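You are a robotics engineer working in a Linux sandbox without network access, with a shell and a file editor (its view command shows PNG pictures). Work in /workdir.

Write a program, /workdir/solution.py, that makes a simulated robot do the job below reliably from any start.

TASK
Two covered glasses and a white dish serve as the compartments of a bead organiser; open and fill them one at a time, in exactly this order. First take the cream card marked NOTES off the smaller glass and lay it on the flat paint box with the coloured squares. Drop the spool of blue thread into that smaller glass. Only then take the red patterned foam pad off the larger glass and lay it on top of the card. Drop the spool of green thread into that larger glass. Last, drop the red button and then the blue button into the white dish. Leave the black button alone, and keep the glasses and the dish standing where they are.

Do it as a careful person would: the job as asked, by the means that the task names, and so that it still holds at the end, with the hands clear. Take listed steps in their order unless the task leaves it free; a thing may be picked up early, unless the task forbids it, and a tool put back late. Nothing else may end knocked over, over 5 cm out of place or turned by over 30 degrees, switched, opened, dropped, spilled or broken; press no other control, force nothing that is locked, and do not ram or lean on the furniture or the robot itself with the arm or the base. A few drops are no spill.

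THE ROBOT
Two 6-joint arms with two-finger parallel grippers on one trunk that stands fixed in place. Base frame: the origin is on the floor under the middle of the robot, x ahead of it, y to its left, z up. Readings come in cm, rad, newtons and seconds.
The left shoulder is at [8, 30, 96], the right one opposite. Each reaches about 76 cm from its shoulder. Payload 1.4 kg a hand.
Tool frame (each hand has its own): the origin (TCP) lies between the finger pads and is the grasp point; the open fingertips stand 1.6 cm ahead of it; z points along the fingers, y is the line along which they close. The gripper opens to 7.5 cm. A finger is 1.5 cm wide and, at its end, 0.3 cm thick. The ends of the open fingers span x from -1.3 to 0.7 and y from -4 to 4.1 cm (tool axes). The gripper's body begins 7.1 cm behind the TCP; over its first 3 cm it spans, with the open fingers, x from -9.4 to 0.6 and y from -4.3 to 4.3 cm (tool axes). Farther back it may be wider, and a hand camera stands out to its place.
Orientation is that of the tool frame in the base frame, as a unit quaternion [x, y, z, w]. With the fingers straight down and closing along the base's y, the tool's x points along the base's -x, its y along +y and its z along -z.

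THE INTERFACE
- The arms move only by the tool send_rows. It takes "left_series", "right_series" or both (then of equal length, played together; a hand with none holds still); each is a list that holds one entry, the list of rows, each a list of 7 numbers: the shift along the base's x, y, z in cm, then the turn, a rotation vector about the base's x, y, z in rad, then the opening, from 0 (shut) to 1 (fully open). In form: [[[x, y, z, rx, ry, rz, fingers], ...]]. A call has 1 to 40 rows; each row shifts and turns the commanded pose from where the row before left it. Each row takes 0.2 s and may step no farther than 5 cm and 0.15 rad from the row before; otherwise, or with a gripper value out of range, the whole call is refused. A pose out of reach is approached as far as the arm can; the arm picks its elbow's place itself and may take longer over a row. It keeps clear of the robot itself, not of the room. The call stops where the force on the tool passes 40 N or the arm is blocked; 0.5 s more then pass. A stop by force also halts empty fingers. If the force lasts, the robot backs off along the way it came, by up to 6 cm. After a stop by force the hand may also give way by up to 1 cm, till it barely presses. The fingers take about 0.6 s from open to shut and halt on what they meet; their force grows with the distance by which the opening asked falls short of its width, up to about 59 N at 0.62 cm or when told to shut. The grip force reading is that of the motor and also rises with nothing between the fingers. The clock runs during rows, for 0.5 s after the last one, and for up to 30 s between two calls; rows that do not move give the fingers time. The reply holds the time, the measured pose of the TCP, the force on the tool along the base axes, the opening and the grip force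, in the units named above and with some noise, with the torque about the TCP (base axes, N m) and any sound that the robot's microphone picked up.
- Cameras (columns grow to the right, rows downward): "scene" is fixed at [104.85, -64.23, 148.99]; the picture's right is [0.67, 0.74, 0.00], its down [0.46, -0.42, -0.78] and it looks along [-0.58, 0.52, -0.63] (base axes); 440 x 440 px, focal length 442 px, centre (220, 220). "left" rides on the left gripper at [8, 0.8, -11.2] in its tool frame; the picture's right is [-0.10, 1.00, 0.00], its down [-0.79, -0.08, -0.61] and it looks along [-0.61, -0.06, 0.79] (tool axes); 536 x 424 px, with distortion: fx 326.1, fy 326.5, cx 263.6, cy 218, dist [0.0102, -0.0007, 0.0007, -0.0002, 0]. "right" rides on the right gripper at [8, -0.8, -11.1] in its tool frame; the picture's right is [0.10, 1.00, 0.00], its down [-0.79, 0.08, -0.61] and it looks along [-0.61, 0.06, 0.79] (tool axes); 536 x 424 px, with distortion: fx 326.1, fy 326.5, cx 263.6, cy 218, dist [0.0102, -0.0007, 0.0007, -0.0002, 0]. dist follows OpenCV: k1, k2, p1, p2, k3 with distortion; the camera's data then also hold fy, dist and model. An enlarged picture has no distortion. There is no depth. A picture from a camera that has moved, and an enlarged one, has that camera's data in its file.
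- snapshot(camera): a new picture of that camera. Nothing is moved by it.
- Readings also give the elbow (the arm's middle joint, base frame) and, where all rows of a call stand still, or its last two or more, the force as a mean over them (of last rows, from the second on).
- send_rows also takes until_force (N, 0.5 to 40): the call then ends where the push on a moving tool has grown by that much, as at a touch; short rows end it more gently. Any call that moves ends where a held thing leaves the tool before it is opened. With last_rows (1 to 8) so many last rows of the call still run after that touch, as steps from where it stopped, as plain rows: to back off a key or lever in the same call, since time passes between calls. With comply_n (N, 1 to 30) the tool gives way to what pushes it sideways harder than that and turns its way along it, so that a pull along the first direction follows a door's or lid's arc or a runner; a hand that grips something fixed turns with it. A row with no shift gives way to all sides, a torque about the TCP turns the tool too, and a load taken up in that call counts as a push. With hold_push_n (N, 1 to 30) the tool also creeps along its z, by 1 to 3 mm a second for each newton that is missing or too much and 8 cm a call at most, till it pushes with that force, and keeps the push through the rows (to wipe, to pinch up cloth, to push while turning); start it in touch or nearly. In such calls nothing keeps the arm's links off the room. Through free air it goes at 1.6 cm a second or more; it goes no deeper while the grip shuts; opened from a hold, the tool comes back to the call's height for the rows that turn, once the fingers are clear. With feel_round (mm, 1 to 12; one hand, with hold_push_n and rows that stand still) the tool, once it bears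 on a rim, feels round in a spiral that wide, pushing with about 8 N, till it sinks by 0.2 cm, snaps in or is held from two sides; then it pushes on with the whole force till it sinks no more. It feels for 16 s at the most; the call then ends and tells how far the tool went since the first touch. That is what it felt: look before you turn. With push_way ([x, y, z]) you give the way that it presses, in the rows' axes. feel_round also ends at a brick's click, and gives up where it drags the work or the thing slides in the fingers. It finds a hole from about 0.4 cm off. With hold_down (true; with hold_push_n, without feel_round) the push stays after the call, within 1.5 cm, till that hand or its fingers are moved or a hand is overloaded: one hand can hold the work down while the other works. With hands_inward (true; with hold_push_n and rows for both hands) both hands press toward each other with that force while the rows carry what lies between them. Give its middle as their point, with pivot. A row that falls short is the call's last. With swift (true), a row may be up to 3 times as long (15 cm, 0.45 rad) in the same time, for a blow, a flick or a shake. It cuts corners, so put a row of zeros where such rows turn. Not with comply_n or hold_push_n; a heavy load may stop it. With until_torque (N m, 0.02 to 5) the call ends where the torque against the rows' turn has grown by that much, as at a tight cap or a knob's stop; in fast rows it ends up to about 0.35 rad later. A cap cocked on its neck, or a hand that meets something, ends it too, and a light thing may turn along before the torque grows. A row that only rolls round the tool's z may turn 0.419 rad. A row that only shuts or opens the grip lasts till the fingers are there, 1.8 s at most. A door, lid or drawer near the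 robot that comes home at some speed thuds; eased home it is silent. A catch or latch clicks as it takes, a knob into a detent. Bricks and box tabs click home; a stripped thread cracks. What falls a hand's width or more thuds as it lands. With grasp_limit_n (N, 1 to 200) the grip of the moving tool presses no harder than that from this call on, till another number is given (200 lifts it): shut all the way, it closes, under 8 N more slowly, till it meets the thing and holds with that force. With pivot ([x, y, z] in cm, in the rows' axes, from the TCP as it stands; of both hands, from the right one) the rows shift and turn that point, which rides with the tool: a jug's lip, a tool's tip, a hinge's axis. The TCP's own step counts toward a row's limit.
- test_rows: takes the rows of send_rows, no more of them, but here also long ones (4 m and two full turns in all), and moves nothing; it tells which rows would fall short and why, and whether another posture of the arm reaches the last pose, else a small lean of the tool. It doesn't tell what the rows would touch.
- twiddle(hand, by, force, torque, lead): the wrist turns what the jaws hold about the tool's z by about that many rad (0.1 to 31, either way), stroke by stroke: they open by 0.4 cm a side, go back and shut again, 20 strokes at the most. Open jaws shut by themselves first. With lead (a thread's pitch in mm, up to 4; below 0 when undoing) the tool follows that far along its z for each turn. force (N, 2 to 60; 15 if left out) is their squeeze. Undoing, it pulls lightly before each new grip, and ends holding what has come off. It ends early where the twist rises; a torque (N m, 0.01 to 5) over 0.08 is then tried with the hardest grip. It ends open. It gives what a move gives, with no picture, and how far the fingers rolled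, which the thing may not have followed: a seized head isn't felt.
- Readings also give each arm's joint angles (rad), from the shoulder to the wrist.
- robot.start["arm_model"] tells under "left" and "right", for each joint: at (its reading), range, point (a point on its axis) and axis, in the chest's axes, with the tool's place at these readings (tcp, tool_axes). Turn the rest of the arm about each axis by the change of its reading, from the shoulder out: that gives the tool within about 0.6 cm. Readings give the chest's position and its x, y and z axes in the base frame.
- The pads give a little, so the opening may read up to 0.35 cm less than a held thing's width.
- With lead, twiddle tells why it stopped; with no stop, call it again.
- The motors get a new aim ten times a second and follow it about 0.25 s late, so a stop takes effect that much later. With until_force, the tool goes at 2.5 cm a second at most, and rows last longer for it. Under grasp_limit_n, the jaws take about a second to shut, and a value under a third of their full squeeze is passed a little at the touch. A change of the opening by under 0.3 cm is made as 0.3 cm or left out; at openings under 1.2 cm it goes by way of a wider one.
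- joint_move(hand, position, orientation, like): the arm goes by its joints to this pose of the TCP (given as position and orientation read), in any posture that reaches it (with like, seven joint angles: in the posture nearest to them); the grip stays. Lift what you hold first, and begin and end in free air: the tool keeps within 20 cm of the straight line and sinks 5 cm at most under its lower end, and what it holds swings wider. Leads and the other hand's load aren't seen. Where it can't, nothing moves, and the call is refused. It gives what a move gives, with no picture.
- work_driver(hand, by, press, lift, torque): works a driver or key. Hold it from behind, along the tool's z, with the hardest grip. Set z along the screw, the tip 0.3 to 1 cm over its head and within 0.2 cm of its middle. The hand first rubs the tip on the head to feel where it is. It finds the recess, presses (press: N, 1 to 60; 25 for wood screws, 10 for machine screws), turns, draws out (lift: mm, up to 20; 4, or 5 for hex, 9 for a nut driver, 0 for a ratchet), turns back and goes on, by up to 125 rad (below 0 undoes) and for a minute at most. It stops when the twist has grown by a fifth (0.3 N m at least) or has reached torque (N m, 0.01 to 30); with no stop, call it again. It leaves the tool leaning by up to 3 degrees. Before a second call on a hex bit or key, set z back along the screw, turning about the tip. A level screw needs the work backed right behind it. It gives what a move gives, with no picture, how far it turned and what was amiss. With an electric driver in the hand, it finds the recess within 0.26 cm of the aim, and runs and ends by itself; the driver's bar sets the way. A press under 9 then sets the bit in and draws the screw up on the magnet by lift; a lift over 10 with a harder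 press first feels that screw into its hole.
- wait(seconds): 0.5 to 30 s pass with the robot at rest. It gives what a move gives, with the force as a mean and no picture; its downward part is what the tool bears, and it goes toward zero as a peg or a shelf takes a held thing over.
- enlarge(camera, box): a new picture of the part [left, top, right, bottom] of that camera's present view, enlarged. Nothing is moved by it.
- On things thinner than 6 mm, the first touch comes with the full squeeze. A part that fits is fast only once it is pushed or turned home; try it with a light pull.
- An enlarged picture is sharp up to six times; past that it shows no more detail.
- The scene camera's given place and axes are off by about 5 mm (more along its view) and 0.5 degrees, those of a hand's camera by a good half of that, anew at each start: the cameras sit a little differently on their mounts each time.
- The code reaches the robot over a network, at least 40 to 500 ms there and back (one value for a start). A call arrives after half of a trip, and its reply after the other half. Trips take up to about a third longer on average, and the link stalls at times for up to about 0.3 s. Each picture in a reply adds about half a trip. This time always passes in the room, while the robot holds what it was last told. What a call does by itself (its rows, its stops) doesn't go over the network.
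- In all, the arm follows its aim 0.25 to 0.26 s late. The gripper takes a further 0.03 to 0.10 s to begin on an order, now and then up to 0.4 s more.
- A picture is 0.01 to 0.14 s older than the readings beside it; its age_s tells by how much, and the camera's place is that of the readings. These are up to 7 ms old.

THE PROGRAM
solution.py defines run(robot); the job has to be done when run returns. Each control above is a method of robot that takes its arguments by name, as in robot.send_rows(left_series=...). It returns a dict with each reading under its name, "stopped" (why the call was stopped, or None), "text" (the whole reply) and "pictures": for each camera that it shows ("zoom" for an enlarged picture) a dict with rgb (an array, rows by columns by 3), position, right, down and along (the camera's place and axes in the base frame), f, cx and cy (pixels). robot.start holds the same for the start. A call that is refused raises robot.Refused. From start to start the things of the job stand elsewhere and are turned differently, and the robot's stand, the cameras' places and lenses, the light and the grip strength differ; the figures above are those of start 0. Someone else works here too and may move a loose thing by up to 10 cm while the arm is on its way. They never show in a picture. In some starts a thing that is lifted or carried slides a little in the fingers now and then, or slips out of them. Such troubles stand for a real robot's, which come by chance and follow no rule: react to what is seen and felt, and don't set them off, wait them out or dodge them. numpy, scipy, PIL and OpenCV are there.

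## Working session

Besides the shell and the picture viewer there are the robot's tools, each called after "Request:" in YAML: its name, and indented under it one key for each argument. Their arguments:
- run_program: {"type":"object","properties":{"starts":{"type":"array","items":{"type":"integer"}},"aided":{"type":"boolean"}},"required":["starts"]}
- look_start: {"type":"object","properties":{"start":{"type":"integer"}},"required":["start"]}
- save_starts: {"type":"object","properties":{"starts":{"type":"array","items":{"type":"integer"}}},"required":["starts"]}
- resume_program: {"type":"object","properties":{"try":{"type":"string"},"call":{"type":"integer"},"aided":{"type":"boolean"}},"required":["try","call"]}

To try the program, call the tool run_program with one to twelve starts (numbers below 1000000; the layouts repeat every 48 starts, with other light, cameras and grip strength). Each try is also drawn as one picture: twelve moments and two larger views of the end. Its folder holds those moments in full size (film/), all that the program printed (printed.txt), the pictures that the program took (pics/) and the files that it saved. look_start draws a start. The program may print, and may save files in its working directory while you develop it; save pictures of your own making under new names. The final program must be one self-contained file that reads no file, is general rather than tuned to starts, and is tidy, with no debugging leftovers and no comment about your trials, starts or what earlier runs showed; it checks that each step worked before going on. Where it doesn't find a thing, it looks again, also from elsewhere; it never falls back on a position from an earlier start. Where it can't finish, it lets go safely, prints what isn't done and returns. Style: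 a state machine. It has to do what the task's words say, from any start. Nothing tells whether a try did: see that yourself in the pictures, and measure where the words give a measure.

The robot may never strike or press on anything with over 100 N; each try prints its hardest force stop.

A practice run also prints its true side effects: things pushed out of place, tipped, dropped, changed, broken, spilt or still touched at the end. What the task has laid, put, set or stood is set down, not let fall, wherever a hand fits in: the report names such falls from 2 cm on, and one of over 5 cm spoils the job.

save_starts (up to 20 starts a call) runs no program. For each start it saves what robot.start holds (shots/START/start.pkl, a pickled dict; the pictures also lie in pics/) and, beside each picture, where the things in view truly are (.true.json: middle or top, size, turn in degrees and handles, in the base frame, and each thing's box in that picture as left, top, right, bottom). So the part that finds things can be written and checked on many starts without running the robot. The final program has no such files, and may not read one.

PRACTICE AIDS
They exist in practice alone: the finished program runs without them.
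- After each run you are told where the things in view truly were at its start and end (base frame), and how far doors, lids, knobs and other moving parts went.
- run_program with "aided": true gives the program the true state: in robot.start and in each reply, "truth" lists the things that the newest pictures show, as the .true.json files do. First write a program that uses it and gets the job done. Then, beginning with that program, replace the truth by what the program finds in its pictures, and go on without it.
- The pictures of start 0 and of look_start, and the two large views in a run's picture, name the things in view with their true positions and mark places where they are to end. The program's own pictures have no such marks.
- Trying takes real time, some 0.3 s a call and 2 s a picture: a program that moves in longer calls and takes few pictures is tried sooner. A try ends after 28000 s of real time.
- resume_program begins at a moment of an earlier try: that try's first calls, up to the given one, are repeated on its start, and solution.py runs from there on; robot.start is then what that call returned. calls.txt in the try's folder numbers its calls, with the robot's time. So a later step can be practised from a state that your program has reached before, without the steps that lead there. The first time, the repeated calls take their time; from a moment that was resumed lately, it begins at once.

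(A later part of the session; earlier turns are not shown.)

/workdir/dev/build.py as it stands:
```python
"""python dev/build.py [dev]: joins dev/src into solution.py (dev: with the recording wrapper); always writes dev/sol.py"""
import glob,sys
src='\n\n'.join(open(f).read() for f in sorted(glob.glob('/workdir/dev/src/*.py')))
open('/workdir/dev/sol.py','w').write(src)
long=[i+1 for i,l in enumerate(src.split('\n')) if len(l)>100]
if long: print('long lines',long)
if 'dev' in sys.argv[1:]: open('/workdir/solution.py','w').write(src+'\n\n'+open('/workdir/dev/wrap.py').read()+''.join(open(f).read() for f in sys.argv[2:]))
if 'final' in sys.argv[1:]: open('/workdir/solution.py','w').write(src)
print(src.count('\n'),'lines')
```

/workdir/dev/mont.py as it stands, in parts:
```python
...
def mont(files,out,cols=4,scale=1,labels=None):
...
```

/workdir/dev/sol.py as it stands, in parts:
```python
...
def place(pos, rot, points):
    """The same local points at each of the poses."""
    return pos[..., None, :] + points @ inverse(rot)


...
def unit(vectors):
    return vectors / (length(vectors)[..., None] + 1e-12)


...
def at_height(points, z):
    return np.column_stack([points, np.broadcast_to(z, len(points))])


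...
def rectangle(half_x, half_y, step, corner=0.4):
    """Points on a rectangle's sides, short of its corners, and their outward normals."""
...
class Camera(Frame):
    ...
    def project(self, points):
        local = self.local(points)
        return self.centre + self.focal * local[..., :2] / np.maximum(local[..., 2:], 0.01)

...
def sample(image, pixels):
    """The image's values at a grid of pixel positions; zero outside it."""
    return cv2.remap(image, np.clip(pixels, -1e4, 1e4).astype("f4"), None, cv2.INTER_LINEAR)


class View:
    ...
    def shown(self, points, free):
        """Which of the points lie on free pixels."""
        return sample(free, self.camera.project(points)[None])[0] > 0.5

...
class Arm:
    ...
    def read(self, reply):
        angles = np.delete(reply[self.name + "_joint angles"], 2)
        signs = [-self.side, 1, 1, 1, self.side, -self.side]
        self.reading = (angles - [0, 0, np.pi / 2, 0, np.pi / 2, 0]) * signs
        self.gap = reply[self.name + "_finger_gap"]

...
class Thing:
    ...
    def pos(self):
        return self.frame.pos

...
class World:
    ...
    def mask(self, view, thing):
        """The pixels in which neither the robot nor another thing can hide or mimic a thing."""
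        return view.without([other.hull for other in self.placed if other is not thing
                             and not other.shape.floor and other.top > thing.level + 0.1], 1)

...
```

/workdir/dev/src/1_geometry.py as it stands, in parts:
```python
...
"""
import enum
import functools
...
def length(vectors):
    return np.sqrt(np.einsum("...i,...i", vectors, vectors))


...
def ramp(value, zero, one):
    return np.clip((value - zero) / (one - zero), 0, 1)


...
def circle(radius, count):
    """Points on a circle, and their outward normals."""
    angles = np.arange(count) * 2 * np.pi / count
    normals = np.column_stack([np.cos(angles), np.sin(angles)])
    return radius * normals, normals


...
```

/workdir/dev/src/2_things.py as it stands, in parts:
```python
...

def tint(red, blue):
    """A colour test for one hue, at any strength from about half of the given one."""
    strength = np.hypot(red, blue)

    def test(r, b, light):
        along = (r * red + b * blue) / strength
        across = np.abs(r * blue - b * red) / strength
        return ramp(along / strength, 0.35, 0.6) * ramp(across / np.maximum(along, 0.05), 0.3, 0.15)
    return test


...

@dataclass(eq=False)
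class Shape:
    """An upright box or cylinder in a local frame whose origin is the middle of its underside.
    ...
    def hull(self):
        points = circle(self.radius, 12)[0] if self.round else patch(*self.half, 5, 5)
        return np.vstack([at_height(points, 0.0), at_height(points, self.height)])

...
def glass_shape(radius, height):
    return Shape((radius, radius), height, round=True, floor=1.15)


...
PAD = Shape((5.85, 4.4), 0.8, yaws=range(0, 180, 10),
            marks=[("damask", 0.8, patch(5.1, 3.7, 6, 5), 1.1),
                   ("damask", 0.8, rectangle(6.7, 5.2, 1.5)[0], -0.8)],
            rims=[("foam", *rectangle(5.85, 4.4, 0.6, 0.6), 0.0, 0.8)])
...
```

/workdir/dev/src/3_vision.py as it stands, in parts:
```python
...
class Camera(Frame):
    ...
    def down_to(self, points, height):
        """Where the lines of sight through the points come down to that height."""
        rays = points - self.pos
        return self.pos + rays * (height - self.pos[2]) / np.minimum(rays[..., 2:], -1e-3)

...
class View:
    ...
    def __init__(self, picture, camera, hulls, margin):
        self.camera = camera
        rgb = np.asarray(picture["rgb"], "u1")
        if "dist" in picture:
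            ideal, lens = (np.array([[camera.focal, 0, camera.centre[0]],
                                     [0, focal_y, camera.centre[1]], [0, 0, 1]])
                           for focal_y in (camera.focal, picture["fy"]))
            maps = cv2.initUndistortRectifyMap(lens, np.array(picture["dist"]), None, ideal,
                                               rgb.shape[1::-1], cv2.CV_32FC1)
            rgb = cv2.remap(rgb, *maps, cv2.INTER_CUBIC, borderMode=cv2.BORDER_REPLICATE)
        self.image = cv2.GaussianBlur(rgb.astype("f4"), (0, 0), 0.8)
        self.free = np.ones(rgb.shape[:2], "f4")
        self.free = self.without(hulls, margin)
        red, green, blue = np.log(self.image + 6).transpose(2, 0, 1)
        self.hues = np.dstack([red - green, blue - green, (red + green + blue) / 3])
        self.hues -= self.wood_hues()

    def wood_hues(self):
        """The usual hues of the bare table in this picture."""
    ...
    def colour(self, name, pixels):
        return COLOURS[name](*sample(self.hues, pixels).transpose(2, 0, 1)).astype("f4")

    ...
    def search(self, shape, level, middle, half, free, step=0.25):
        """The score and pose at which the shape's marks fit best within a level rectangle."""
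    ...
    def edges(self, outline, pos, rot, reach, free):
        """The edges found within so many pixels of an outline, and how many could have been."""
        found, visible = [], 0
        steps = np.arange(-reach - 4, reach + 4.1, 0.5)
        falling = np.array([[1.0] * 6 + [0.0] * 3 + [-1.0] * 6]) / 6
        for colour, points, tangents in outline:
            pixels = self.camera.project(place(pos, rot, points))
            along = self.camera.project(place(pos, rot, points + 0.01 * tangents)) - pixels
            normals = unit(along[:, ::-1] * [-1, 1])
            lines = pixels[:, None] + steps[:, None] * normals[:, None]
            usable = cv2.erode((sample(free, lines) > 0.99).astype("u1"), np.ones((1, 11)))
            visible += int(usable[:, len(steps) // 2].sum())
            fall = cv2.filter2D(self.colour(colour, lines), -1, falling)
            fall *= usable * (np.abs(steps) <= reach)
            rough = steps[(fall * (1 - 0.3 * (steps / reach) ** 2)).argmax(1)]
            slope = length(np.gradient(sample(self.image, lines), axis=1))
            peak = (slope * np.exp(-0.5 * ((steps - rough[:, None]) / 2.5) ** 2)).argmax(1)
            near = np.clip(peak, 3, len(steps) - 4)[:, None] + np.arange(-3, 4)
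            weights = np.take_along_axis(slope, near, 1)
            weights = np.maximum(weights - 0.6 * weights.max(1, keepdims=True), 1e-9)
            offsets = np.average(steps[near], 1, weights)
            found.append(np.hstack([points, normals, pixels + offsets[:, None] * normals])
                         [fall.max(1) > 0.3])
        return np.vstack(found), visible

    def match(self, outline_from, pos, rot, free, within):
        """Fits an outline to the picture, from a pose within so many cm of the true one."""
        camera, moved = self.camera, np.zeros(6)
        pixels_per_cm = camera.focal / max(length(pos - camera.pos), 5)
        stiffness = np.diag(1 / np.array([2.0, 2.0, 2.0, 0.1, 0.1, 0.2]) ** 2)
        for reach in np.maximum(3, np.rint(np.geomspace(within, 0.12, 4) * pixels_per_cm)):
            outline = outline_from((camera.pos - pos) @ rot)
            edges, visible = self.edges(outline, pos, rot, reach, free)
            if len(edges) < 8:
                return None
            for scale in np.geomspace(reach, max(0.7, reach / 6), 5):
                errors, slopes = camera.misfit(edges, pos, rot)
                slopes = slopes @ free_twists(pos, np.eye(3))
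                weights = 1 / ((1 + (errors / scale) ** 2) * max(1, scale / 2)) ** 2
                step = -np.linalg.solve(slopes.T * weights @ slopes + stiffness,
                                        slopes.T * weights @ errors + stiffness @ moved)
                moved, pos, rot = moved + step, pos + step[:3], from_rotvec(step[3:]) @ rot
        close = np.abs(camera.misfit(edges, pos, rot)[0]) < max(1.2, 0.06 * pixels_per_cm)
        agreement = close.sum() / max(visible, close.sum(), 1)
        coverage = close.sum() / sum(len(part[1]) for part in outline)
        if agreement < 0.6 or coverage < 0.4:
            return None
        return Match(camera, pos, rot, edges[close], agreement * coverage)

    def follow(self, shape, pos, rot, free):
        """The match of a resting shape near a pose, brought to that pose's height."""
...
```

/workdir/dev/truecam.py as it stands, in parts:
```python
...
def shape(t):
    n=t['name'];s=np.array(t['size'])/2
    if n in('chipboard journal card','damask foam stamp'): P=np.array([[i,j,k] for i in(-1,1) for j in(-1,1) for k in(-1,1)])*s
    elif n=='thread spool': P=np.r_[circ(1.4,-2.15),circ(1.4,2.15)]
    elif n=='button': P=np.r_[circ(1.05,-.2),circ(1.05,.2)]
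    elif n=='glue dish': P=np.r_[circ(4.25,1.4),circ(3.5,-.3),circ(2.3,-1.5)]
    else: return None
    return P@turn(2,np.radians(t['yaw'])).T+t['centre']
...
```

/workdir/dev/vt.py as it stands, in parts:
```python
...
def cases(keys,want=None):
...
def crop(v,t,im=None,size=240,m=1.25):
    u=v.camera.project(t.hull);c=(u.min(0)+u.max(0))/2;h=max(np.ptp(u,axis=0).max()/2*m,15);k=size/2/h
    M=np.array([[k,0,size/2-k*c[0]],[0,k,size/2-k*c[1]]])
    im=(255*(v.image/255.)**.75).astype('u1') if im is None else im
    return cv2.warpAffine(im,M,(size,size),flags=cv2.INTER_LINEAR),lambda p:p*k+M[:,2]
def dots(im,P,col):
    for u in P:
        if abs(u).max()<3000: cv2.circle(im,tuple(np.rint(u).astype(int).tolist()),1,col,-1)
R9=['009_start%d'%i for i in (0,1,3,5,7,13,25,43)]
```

View /workdir/pics/a.png

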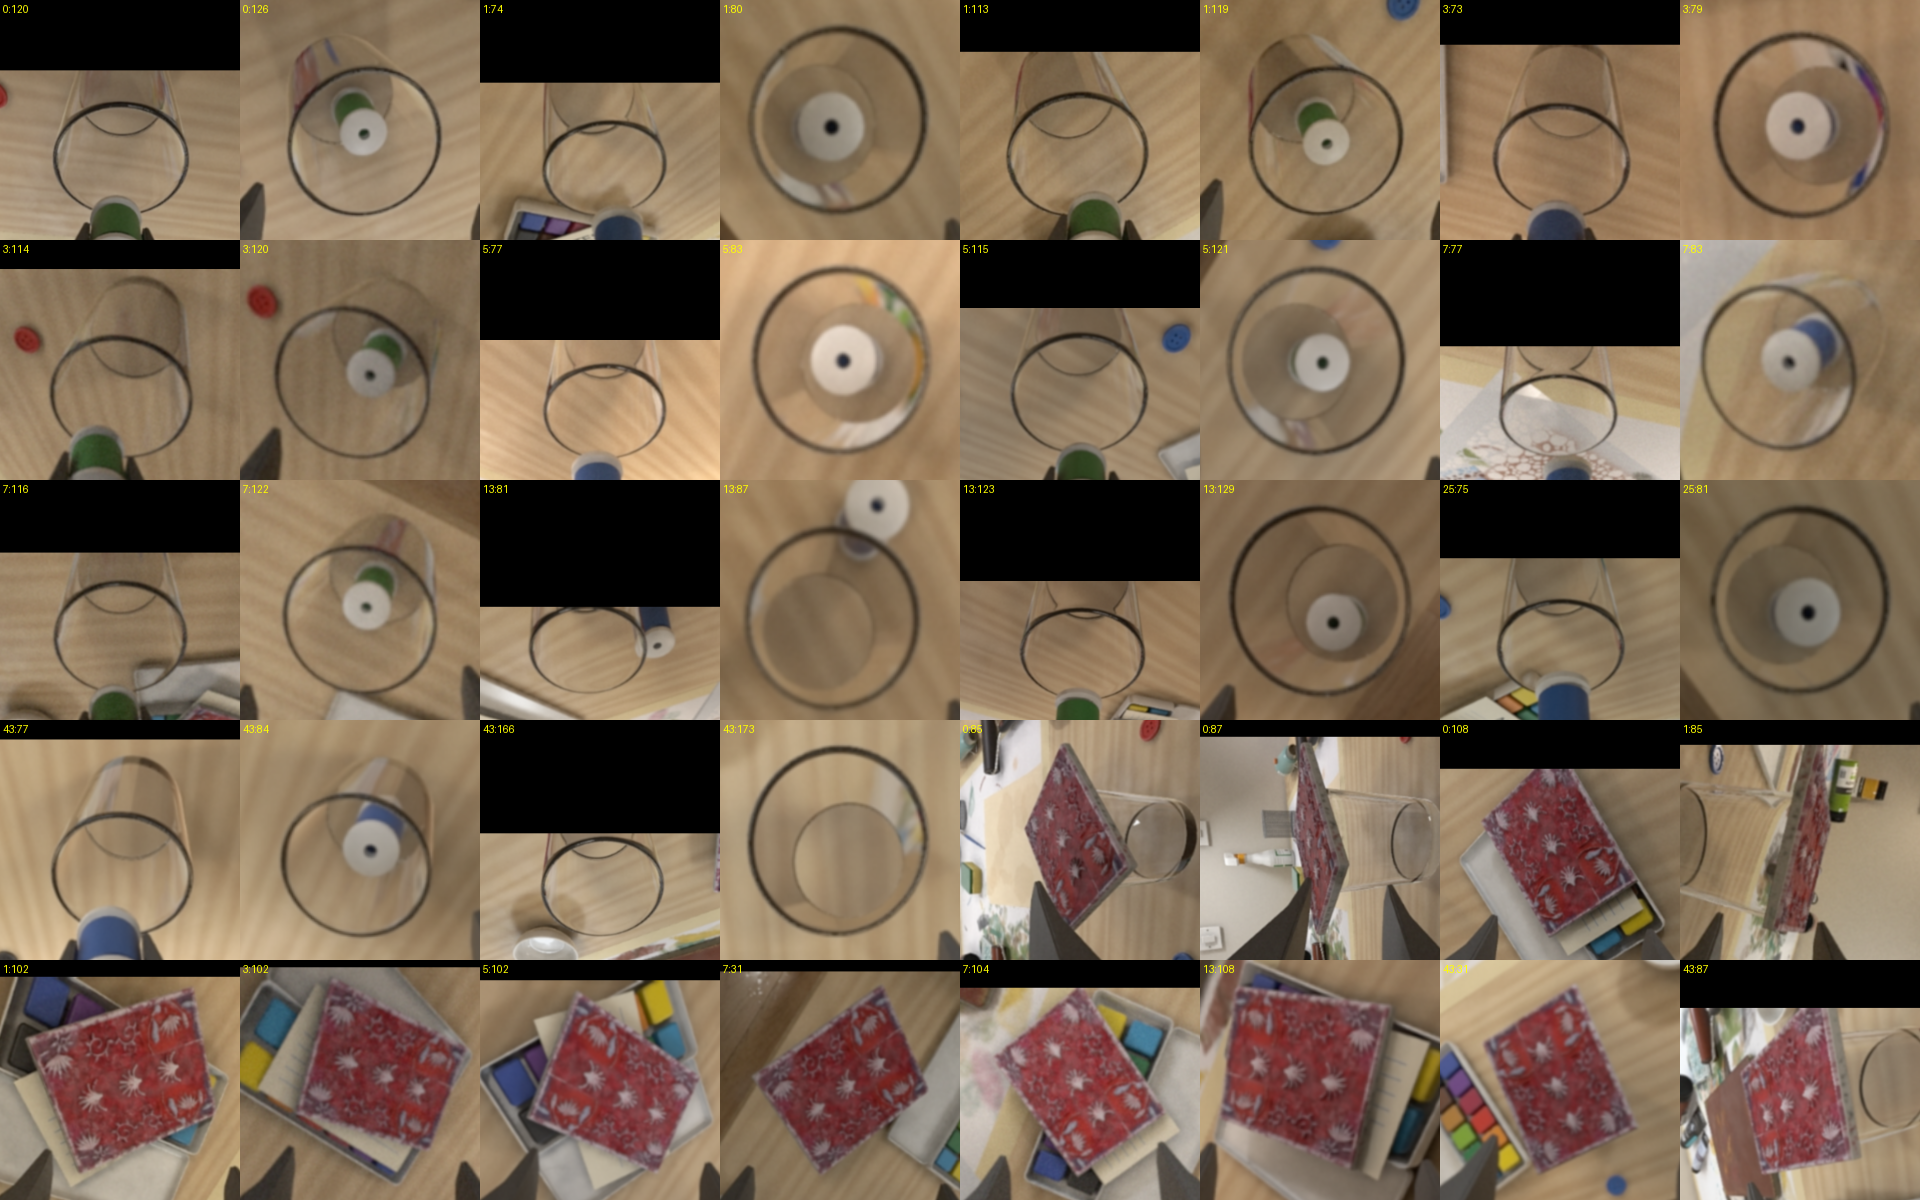

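```bash
cd /workdir/dev && cat > t10.py <<'EOF'
from vt import *
import collections
acc=collections.defaultdict(list)
for w,v in cases(R9):
    t=w.pad
    if not t.frame or v.shown(t.hull,v.free).mean()<.8 or unit(v.camera.pos-t.pos)[2]<.3: continue
    P,N=rectangle(5.85,4.4,.3,.6);eye=(v.camera.pos-t.pos)@t.frame.rot;near=((eye[:2]-P)*N).sum(1)>8
    for d in(-.6,-.4,-.25,-.12):
        acc[d].append(sample(v.hues,v.camera.project(place(*t.pose,at_height(P+d*N,.8)))[None])[0])
    if near.any(): acc['side'].append(sample(v.hues,v.camera.project(place(*t.pose,at_height(P[near],.35)))[None])[0])
for k,a in acc.items():
    a=np.vstack(a);a=np.c_[a,a[:,0]+a[:,1],a[:,1]+.5*a[:,0]];print(k,len(a));print(np.percentile(a,[5,25,50,75,95],axis=0).T)
EOF
ulimit -v 3000000; timeout 500 python t10.py
```

```text
-0.6 9384
[[-0.    0.16  0.42  0.64  0.85]
 [ 0.25  0.35  0.38  0.41  0.49]
 [-0.96 -0.69 -0.53 -0.36 -0.04]
 [ 0.29  0.56  0.79  1.02  1.24]
 [ 0.32  0.48  0.59  0.7   0.83]]
-0.4 9384
[[-0.02  0.11  0.22  0.39  0.66]
 [ 0.24  0.33  0.37  0.4   0.46]
 [-0.8  -0.56 -0.39 -0.2   0.03]
 [ 0.22  0.47  0.6   0.77  1.04]
 [ 0.24  0.41  0.49  0.58  0.72]]
-0.25 9384
[[-0.05  0.02  0.09  0.2   0.53]
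 [ 0.18  0.3   0.33  0.36  0.42]
 [-0.66 -0.39 -0.2  -0.02  0.15]
 [ 0.12  0.33  0.43  0.56  0.89]
 [ 0.15  0.32  0.38  0.47  0.64]]
-0.12 9384
[[-0.08 -0.02  0.02  0.11  0.35]
 [ 0.1   0.23  0.28  0.33  0.39]
 [-0.59 -0.28 -0.1   0.03  0.21]
 [ 0.04  0.23  0.3   0.41  0.72]
 [ 0.07  0.24  0.29  0.37  0.55]]
side 1765
[[-0.14 -0.1  -0.07 -0.04  0.01]
 [ 0.05  0.13  0.17  0.21  0.26]
 [-0.47 -0.26 -0.15 -0.04  0.11]
 [ 0.01  0.05  0.09  0.14  0.21]
 [ 0.04  0.09  0.14  0.17  0.22]]
```

```bash
cd /workdir/dev && python - <<'EOF'
import re
p='src/2_things.py';s=open(p).read()
a=s.index('def tint');b=s.index('@dataclass(eq=False)\nclass Shape')
s=s[:a]+'''# log(red / green), log(blue / green) and log brightness, each relative to the table's wood in the
# same picture, and by how much a thin line is darker than its surroundings.
Hue = collections.namedtuple("Hue", "r b light line")
WOOD = np.array([0.21, -0.33, 4.6])


def tint(red, blue):
    """A colour test for one hue, at any strength from about half of the given one."""
    strength = np.hypot(red, blue)

    def test(h):
        along = (h.r * red + h.b * blue) / strength
        across = np.abs(h.r * blue - h.b * red) / strength
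        return ramp(along / strength, 0.35, 0.6) * ramp(across / np.maximum(along, 0.05), 0.3, 0.15)
    return test


PAN_TINTS = {(0, 0): (-0.88, 0.56), (1, 0): (-0.84, -0.16), (2, 0): (-0.48, -0.75),
             (3, 0): (0.19, -0.41), (0, 1): (-0.03, -1.27), (1, 1): (0.38, -0.72),
             (2, 1): (1.02, 0.15), (3, 1): (0.83, 0.54), (4, 1): (0.27, 1.02),
             (5, 1): (-0.42, 0.96)}

# Each colour test rates a hue from 0 to 1.
COLOURS = {
    "wood": lambda h: (ramp(np.hypot(h.r - 0.02, 0.75 * (h.b + 0.03)), 0.16, 0.08)
                       * ramp(h.light, -1.1, -0.8)),
    "white": lambda h: ramp(np.hypot(h.r + 0.18, h.b - 0.29), 0.2, 0.1) * ramp(h.light, -0.6, -0.3),
    "cream": lambda h: (ramp(np.hypot(h.r + 0.135, h.b - 0.135), 0.115, 0.055)
                        * ramp(h.light, -0.5, -0.2)),
    "red": lambda h: ramp(h.r, 0.14, 0.45) * ramp(h.b, -0.45, -0.25),
    "blue": lambda h: ramp(h.b - h.r, 0.55, 0.8) * ramp(h.b, 0.3, 0.42) * ramp(h.r, 0, -0.15),
    "green": lambda h: ramp(h.r, -0.2, -0.45) * ramp(h.b, 0.1, -0.1),
    "black": lambda h: ramp(np.hypot(h.r + 0.1, h.b - 0.18), 0.4, 0.25) * ramp(h.light, -0.4, -0.8),
    "dark": lambda h: ramp(h.light, -0.15, -0.5),
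    "line": lambda h: ramp(h.line, 0.12, 0.3),
    "damask": lambda h: ramp(h.r, -0.05, 0.15) * ramp(h.b, 0.1, 0.22) * ramp(h.b, 0.8, 0.6),
    "rosy": lambda h: ramp(h.r + h.b, 0.14, 0.3) * ramp(h.b, 0.1, 0.22) * ramp(h.r, -0.15, -0.05),
    "foam": lambda h: (ramp(h.b + 0.3 * h.r, 0.08, 0.2) * ramp(h.r, -0.4, -0.3)
                       * np.maximum(ramp(h.light, -0.9, -0.6), ramp(h.r, 0, 0.2))),
    **{pan: tint(*hue) for pan, hue in PAN_TINTS.items()},
}


'''+s[b:]
s=s.replace('''    return Shape((radius, radius), height, round=True, floor=1.15)
''','''    return Shape((radius, radius), height, round=True, floor=1.15,
                 marks=[("line", height - 0.1, circle(radius + out, 36)[0], weight)
                        for out, weight in ((-0.1, 2.0), (-0.8, -1.0), (0.6, -1.0))],
                 rims=[("line", *circle(radius, 40), height - 0.15, height - 0.05)])
''')
open(p,'w').write(s)
p='src/1_geometry.py';s=open(p).read();s=s.replace('import enum','import collections\nimport enum');open(p,'w').write(s)
p='src/3_vision.py';s=open(p).read()
s=s.replace('''        self.hues -= self.wood_hues()
''','''        lines = cv2.morphologyEx(green, cv2.MORPH_BLACKHAT, np.ones((11, 11), "u1"))
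        self.hues = np.dstack([self.hues - self.wood_hues(), lines]).astype("f4")
''')
s=s.replace('COLOURS[name](*sample(self.hues, pixels).transpose(2, 0, 1))','COLOURS[name](Hue(*sample(self.hues, pixels).transpose(2, 0, 1)))')
s=s.replace('''            visible += int(usable[:, len(steps) // 2].sum())
            fall = cv2.filter2D(self.colour(colour, lines), -1, falling)
            fall *= usable * (np.abs(steps) <= reach)
''','''            rating = self.colour(colour, lines)
            fall = cv2.filter2D(rating, -1, falling) * usable * (np.abs(steps) <= reach)
            clear = fall.max(1) > 0.3
            blends_in = ~clear & (rating.mean(1) > 0.6)
            visible += np.sum(usable[:, len(steps) // 2] & ~blends_in)
''').replace('''            found.append(np.hstack([points, normals, pixels + offsets[:, None] * normals])
                         [fall.max(1) > 0.3])''','''            found.append(np.hstack([points, normals, pixels + offsets[:, None] * normals])[clear])''')
s=s.replace("np.diag(1 / np.array([2.0, 2.0, 2.0, 0.1, 0.1, 0.2]) ** 2)","np.diag(1 / np.array([2.0, 2.0, *(self.doubt * np.array([1, 0.05, 0.05])), 0.2]) ** 2)")
s=s.replace("        self.camera = camera\n        rgb","        self.camera, self.doubt = camera, 2.0\n        rgb")
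open(p,'w').write(s)
EOF
python build.py; cat > t11.py <<'EOF'
from vt import *
import collections
acc=collections.defaultdict(list);rng=np.random.default_rng(0);ims=[];lab=[]
PAD2=replace(PAD,rims=[("rosy",*rectangle(5.8,4.35,.6,.6),.8,.8)])
for w,v in cases(R9):
    for t in (w.pad,w.card,w.dish,w.small_glass,w.large_glass):
        if not t.frame or unit(v.camera.pos-t.pos)[2]<.27: continue
        if any(o.support is t and not o.shape.round for o in w.placed): continue
        free=w.mask(v,t)
        if v.shown(t.hull[len(t.hull)//2:],free).mean()<.7: continue
        p=t.pos+np.r_[rng.normal(0,.2,2),0];v.doubt=2
        for nm,sh in [(t.name,t.shape)]+[('pad2',PAD2)]*(t is w.pad):
          for v.doubt in (2,.3):
            m=v.follow(sh,p,t.frame.rot,free);hand=v.case['margin']>5
            acc[nm,v.doubt,hand].append(length(m.pos-t.pos) if m else np.nan)
            if v.doubt<1 and hand and(not m or length(m.pos-t.pos)>.6):
                im,f=crop(v,t,size=190)
                if m: dots(im,f(m.edges[:,5:]),(0,255,0))
                ims.append(im);lab.append(v.tag+' '+nm[:5]+(' %.1f'%length(m.pos-t.pos) if m else ''))
          if 'glass' in nm:
            sc,q,_=v.search(sh,t.level,t.pos[:2],15,free);acc[nm,'score',hand].append(sc if q is not None and length(q-t.pos)<1 else -sc)
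for k,a in sorted(acc.items(),key=str): print(k,len(a),'miss',np.isnan(a).sum(),np.nanpercentile(a,[0,10,50,90,100]))
print(len(ims));mont(ims[:70],'/workdir/pics/a.png',10,1,lab[:70])
EOF
ulimit -v 3000000; timeout 550 python t11.py
```

```text
long lines [573, 1330, 1333, 1336, 1344, 1350, 1361, 1403, 1438]
1450 lines
('card', 0.3, False) 19 miss 0 [0.   0.01 0.03 0.04 0.05]
('card', 0.3, True) 78 miss 0 [0.   0.01 0.02 0.05 0.55]
('card', 2, False) 19 miss 0 [0.   0.01 0.03 0.04 0.05]
('card', 2, True) 78 miss 0 [0.   0.01 0.03 0.06 0.88]
('foam pad', 0.3, False) 18 miss 2 [0.   0.02 0.05 0.11 0.13]
('foam pad', 0.3, True) 54 miss 6 [0.   0.01 0.07 0.98 1.09]
('foam pad', 2, False) 18 miss 1 [0.01 0.02 0.04 0.12 0.12]
('foam pad', 2, True) 54 miss 2 [0.   0.02 0.09 0.97 1.3 ]
('larger glass', 'score', True) 13 miss 0 [0.67 0.69 0.82 0.97 0.97]
('larger glass', 0.3, True) 13 miss 0 [0.06 0.08 0.14 0.23 0.46]
('larger glass', 2, True) 13 miss 0 [0.09 0.16 0.28 0.48 0.52]
('pad2', 0.3, False) 18 miss 7 [0.02 0.04 0.07 0.2  0.22]
('pad2', 0.3, True) 54 miss 8 [0.04 0.11 0.21 0.59 1.01]
('pad2', 2, False) 18 miss 0 [0.04 0.07 0.13 0.2  0.2 ]
('pad2', 2, True) 54 miss 3 [0.05 0.08 0.16 0.58 1.04]
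('smaller glass', 'score', True) 16 miss 0 [-0.41  0.68  0.76  0.89  0.94]
('smaller glass', 0.3, True) 16 miss 1 [0.03 0.05 0.15 0.57 0.84]
('smaller glass', 2, True) 16 miss 1 [0.18 0.23 0.29 0.52 0.77]
('white dish', 0.3, False) 14 miss 0 [0.   0.01 0.03 0.08 0.09]
('white dish', 0.3, True) 62 miss 0 [0.01 0.01 0.03 0.1  0.16]
('white dish', 2, False) 14 miss 0 [0.01 0.02 0.05 0.12 0.13]
('white dish', 2, True) 62 miss 0 [0.01 0.03 0.08 0.15 0.68]
32
```

View /workdir/pics/a.png

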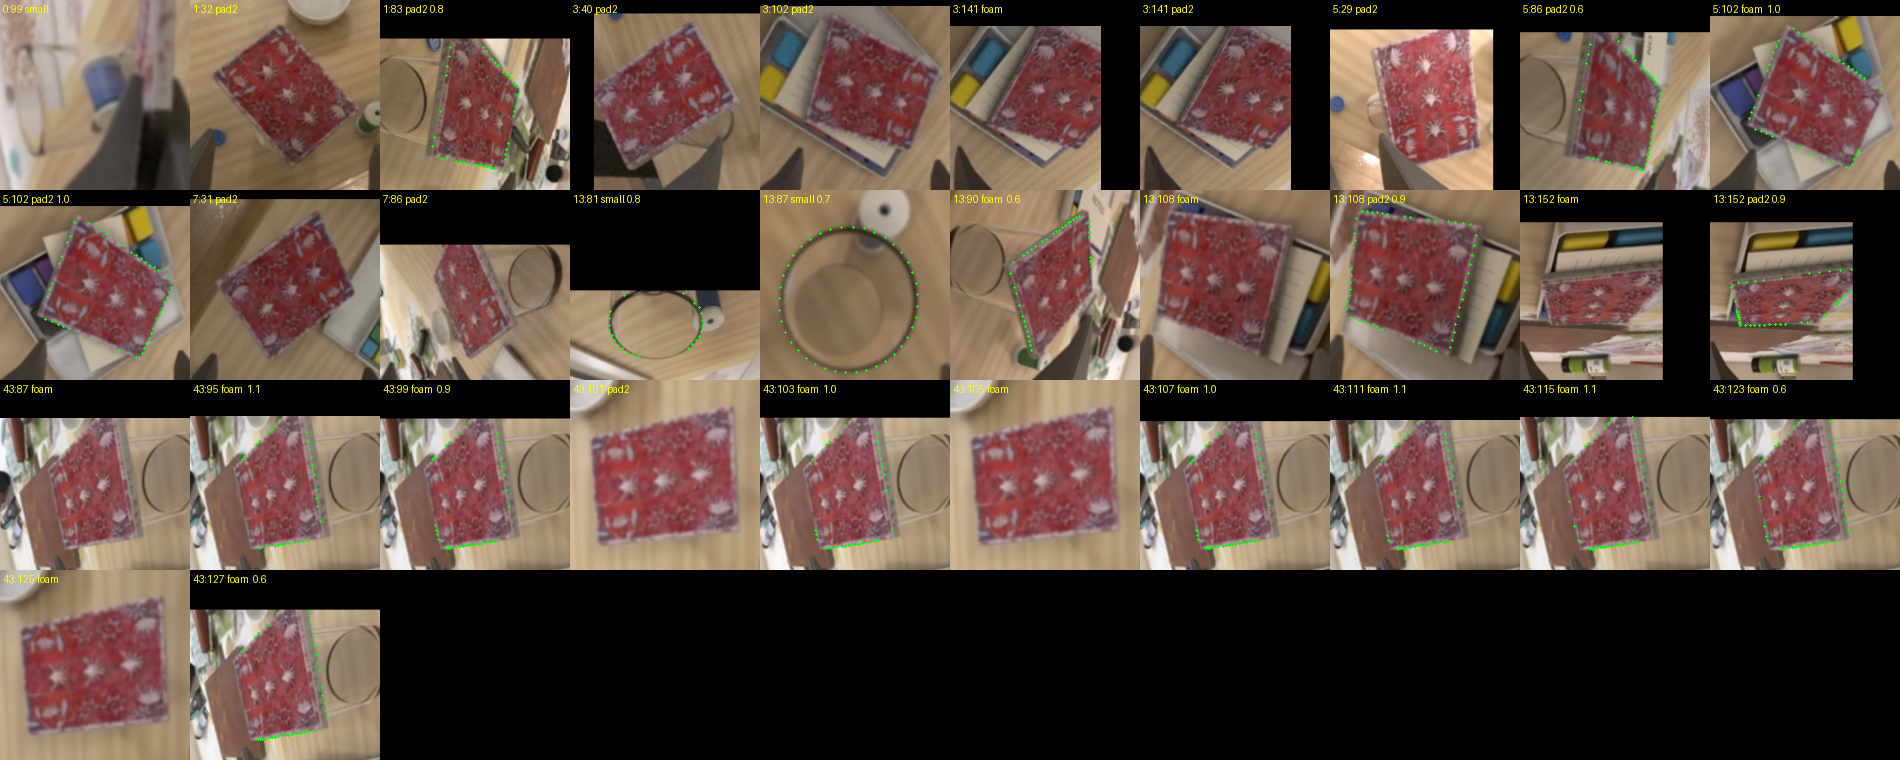

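```bash
cd /workdir/dev && python - <<'EOF'
p='src/3_vision.py';s=open(p).read()
s=s.replace('''            slope = length(np.gradient(sample(self.image, lines), axis=1))
''','''            slope = (fall if colour in PATTERNED
                     else length(np.gradient(sample(self.image, lines), axis=1)))
''')
open(p,'w').write(s)
p='src/2_things.py';s=open(p).read()
s=s.replace('''PAN_TINTS.items()},
}
''','''PAN_TINTS.items()},
}
PATTERNED = ("rosy", "foam")
''')
open(p,'w').write(s)
EOF
python build.py; cat > t11.py <<'EOF'
from vt import *
import collections
acc=collections.defaultdict(list);rng=np.random.default_rng(0);ims=[];lab=[]
sol.COLOURS['rosy2']=lambda h: ramp(h.r + h.b, 0.1, 0.3) * ramp(h.b, 0.05, 0.27) * ramp(h.r, -0.18, -0.05)
sol.PATTERNED+=('rosy2',)
V={'rosy%s %.2f'%(k,d):replace(PAD,rims=[("rosy"+k,*rectangle(5.85-d,4.4-d,.6,.6),.8,.8)]) for d in(.04,.1) for k in ('','2')};V['foam']=PAD
for w,v in cases(R9):
        t=w.pad
        if not t.frame or unit(v.camera.pos-t.pos)[2]<.27 or (v.tag[:2]=='43' and 100<v.case['i']<130): continue
        free=w.mask(v,t)
        if v.shown(t.hull[len(t.hull)//2:],free).mean()<.6: continue
        p=t.pos+np.r_[rng.normal(0,.2,2),0]
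        for nm,sh in V.items():
          for v.doubt in (2,.3):
            m=v.match(sh.outline,p,t.frame.rot,free,1.3);hand=v.case['margin']>5
            acc[nm,v.doubt,t.level>85].append((length(v.camera.down_to(m.pos,t.pos[2])-t.pos),length(m.pos-v.camera.pos)/length(t.pos-v.camera.pos)*100-100,m.quality) if m else [np.nan]*3)
            if nm=='rosy2 0.10' and v.doubt<1 and hand and(not m or length(m.pos-t.pos)>.4):
                im,f=crop(v,t,size=240)
                if m: dots(im,f(m.edges[:,5:]),(0,255,0))
                ims.append(im);lab.append(v.tag+' '+nm[:5]+(' %.1f'%length(m.pos-t.pos) if m else ''))
for k,a in sorted(acc.items(),key=str): a=np.array(a);print(k,len(a),'miss',np.isnan(a[:,0]).sum(),np.nanpercentile(a[:,0],[50,90,100]),np.nanpercentile(a[:,1],[10,50,90]),np.nanpercentile(a[:,2],[10,50]))
print(len(ims));mont(ims[:24],'/workdir/pics/a.png',8,1,lab[:70])
EOF
ulimit -v 3000000; timeout 550 python t11.py
```

```text
long lines [575, 1332, 1335, 1338, 1346, 1352, 1363, 1405, 1440]
1452 lines
('foam', 0.3, False) 14 miss 5 [0.18 1.11 1.16] [-1.47 -0.91  0.92] [0.43 0.6 ]
('foam', 0.3, True) 47 miss 0 [0.11 0.59 1.13] [-0.19  0.49  2.99] [0.54 0.93]
('foam', 2, False) 14 miss 2 [0.25 1.3  3.21] [-4.22 -1.15  1.03] [0.3  0.55]
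('foam', 2, True) 47 miss 0 [0.11 0.8  2.24] [-0.5   0.57  3.6 ] [0.53 0.94]
('rosy 0.04', 0.3, False) 14 miss 3 [0.24 0.99 1.25] [-1.2  -0.69  1.73] [0.48 0.76]
('rosy 0.04', 0.3, True) 47 miss 0 [0.1  0.32 0.66] [-0.53 -0.04  0.94] [0.67 0.94]
('rosy 0.04', 2, False) 14 miss 1 [0.26 1.17 1.48] [-1.61 -0.62  1.53] [0.51 0.74]
('rosy 0.04', 2, True) 47 miss 0 [0.09 0.35 0.64] [-0.3   0.3   1.67] [0.68 0.94]
('rosy 0.10', 0.3, False) 14 miss 2 [0.24 0.97 1.21] [-2.23 -1.52  1.52] [0.5  0.75]
('rosy 0.10', 0.3, True) 47 miss 0 [0.1  0.32 0.68] [-1.21 -0.41 -0.14] [0.65 0.91]
('rosy 0.10', 2, False) 14 miss 1 [0.23 1.18 1.49] [-2.69 -1.31  0.41] [0.5  0.76]
('rosy 0.10', 2, True) 47 miss 0 [0.1  0.33 0.66] [-1.43 -0.74  0.32] [0.67 0.94]
('rosy2 0.04', 0.3, False) 14 miss 3 [0.24 0.98 1.25] [-1.4  -0.84  1.69] [0.51 0.77]
('rosy2 0.04', 0.3, True) 47 miss 0 [0.1  0.31 0.66] [-0.58 -0.06  0.86] [0.67 0.93]
('rosy2 0.04', 2, False) 14 miss 1 [0.24 1.19 1.35] [-1.95 -0.58  1.35] [0.45 0.78]
('rosy2 0.04', 2, True) 47 miss 0 [0.1  0.31 0.63] [-0.39  0.18  1.47] [0.68 0.94]
('rosy2 0.10', 0.3, False) 14 miss 2 [0.24 0.97 1.21] [-2.37 -1.71  1.47] [0.48 0.77]
('rosy2 0.10', 0.3, True) 47 miss 0 [0.1  0.31 0.67] [-1.26 -0.5  -0.21] [0.65 0.91]
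('rosy2 0.10', 2, False) 14 miss 1 [0.22 1.2  1.3 ] [-3.03 -1.43  0.25] [0.44 0.75]
('rosy2 0.10', 2, True) 47 miss 0 [0.11 0.32 0.64] [-1.55 -0.94  0.1 ] [0.71 0.94]
20
```

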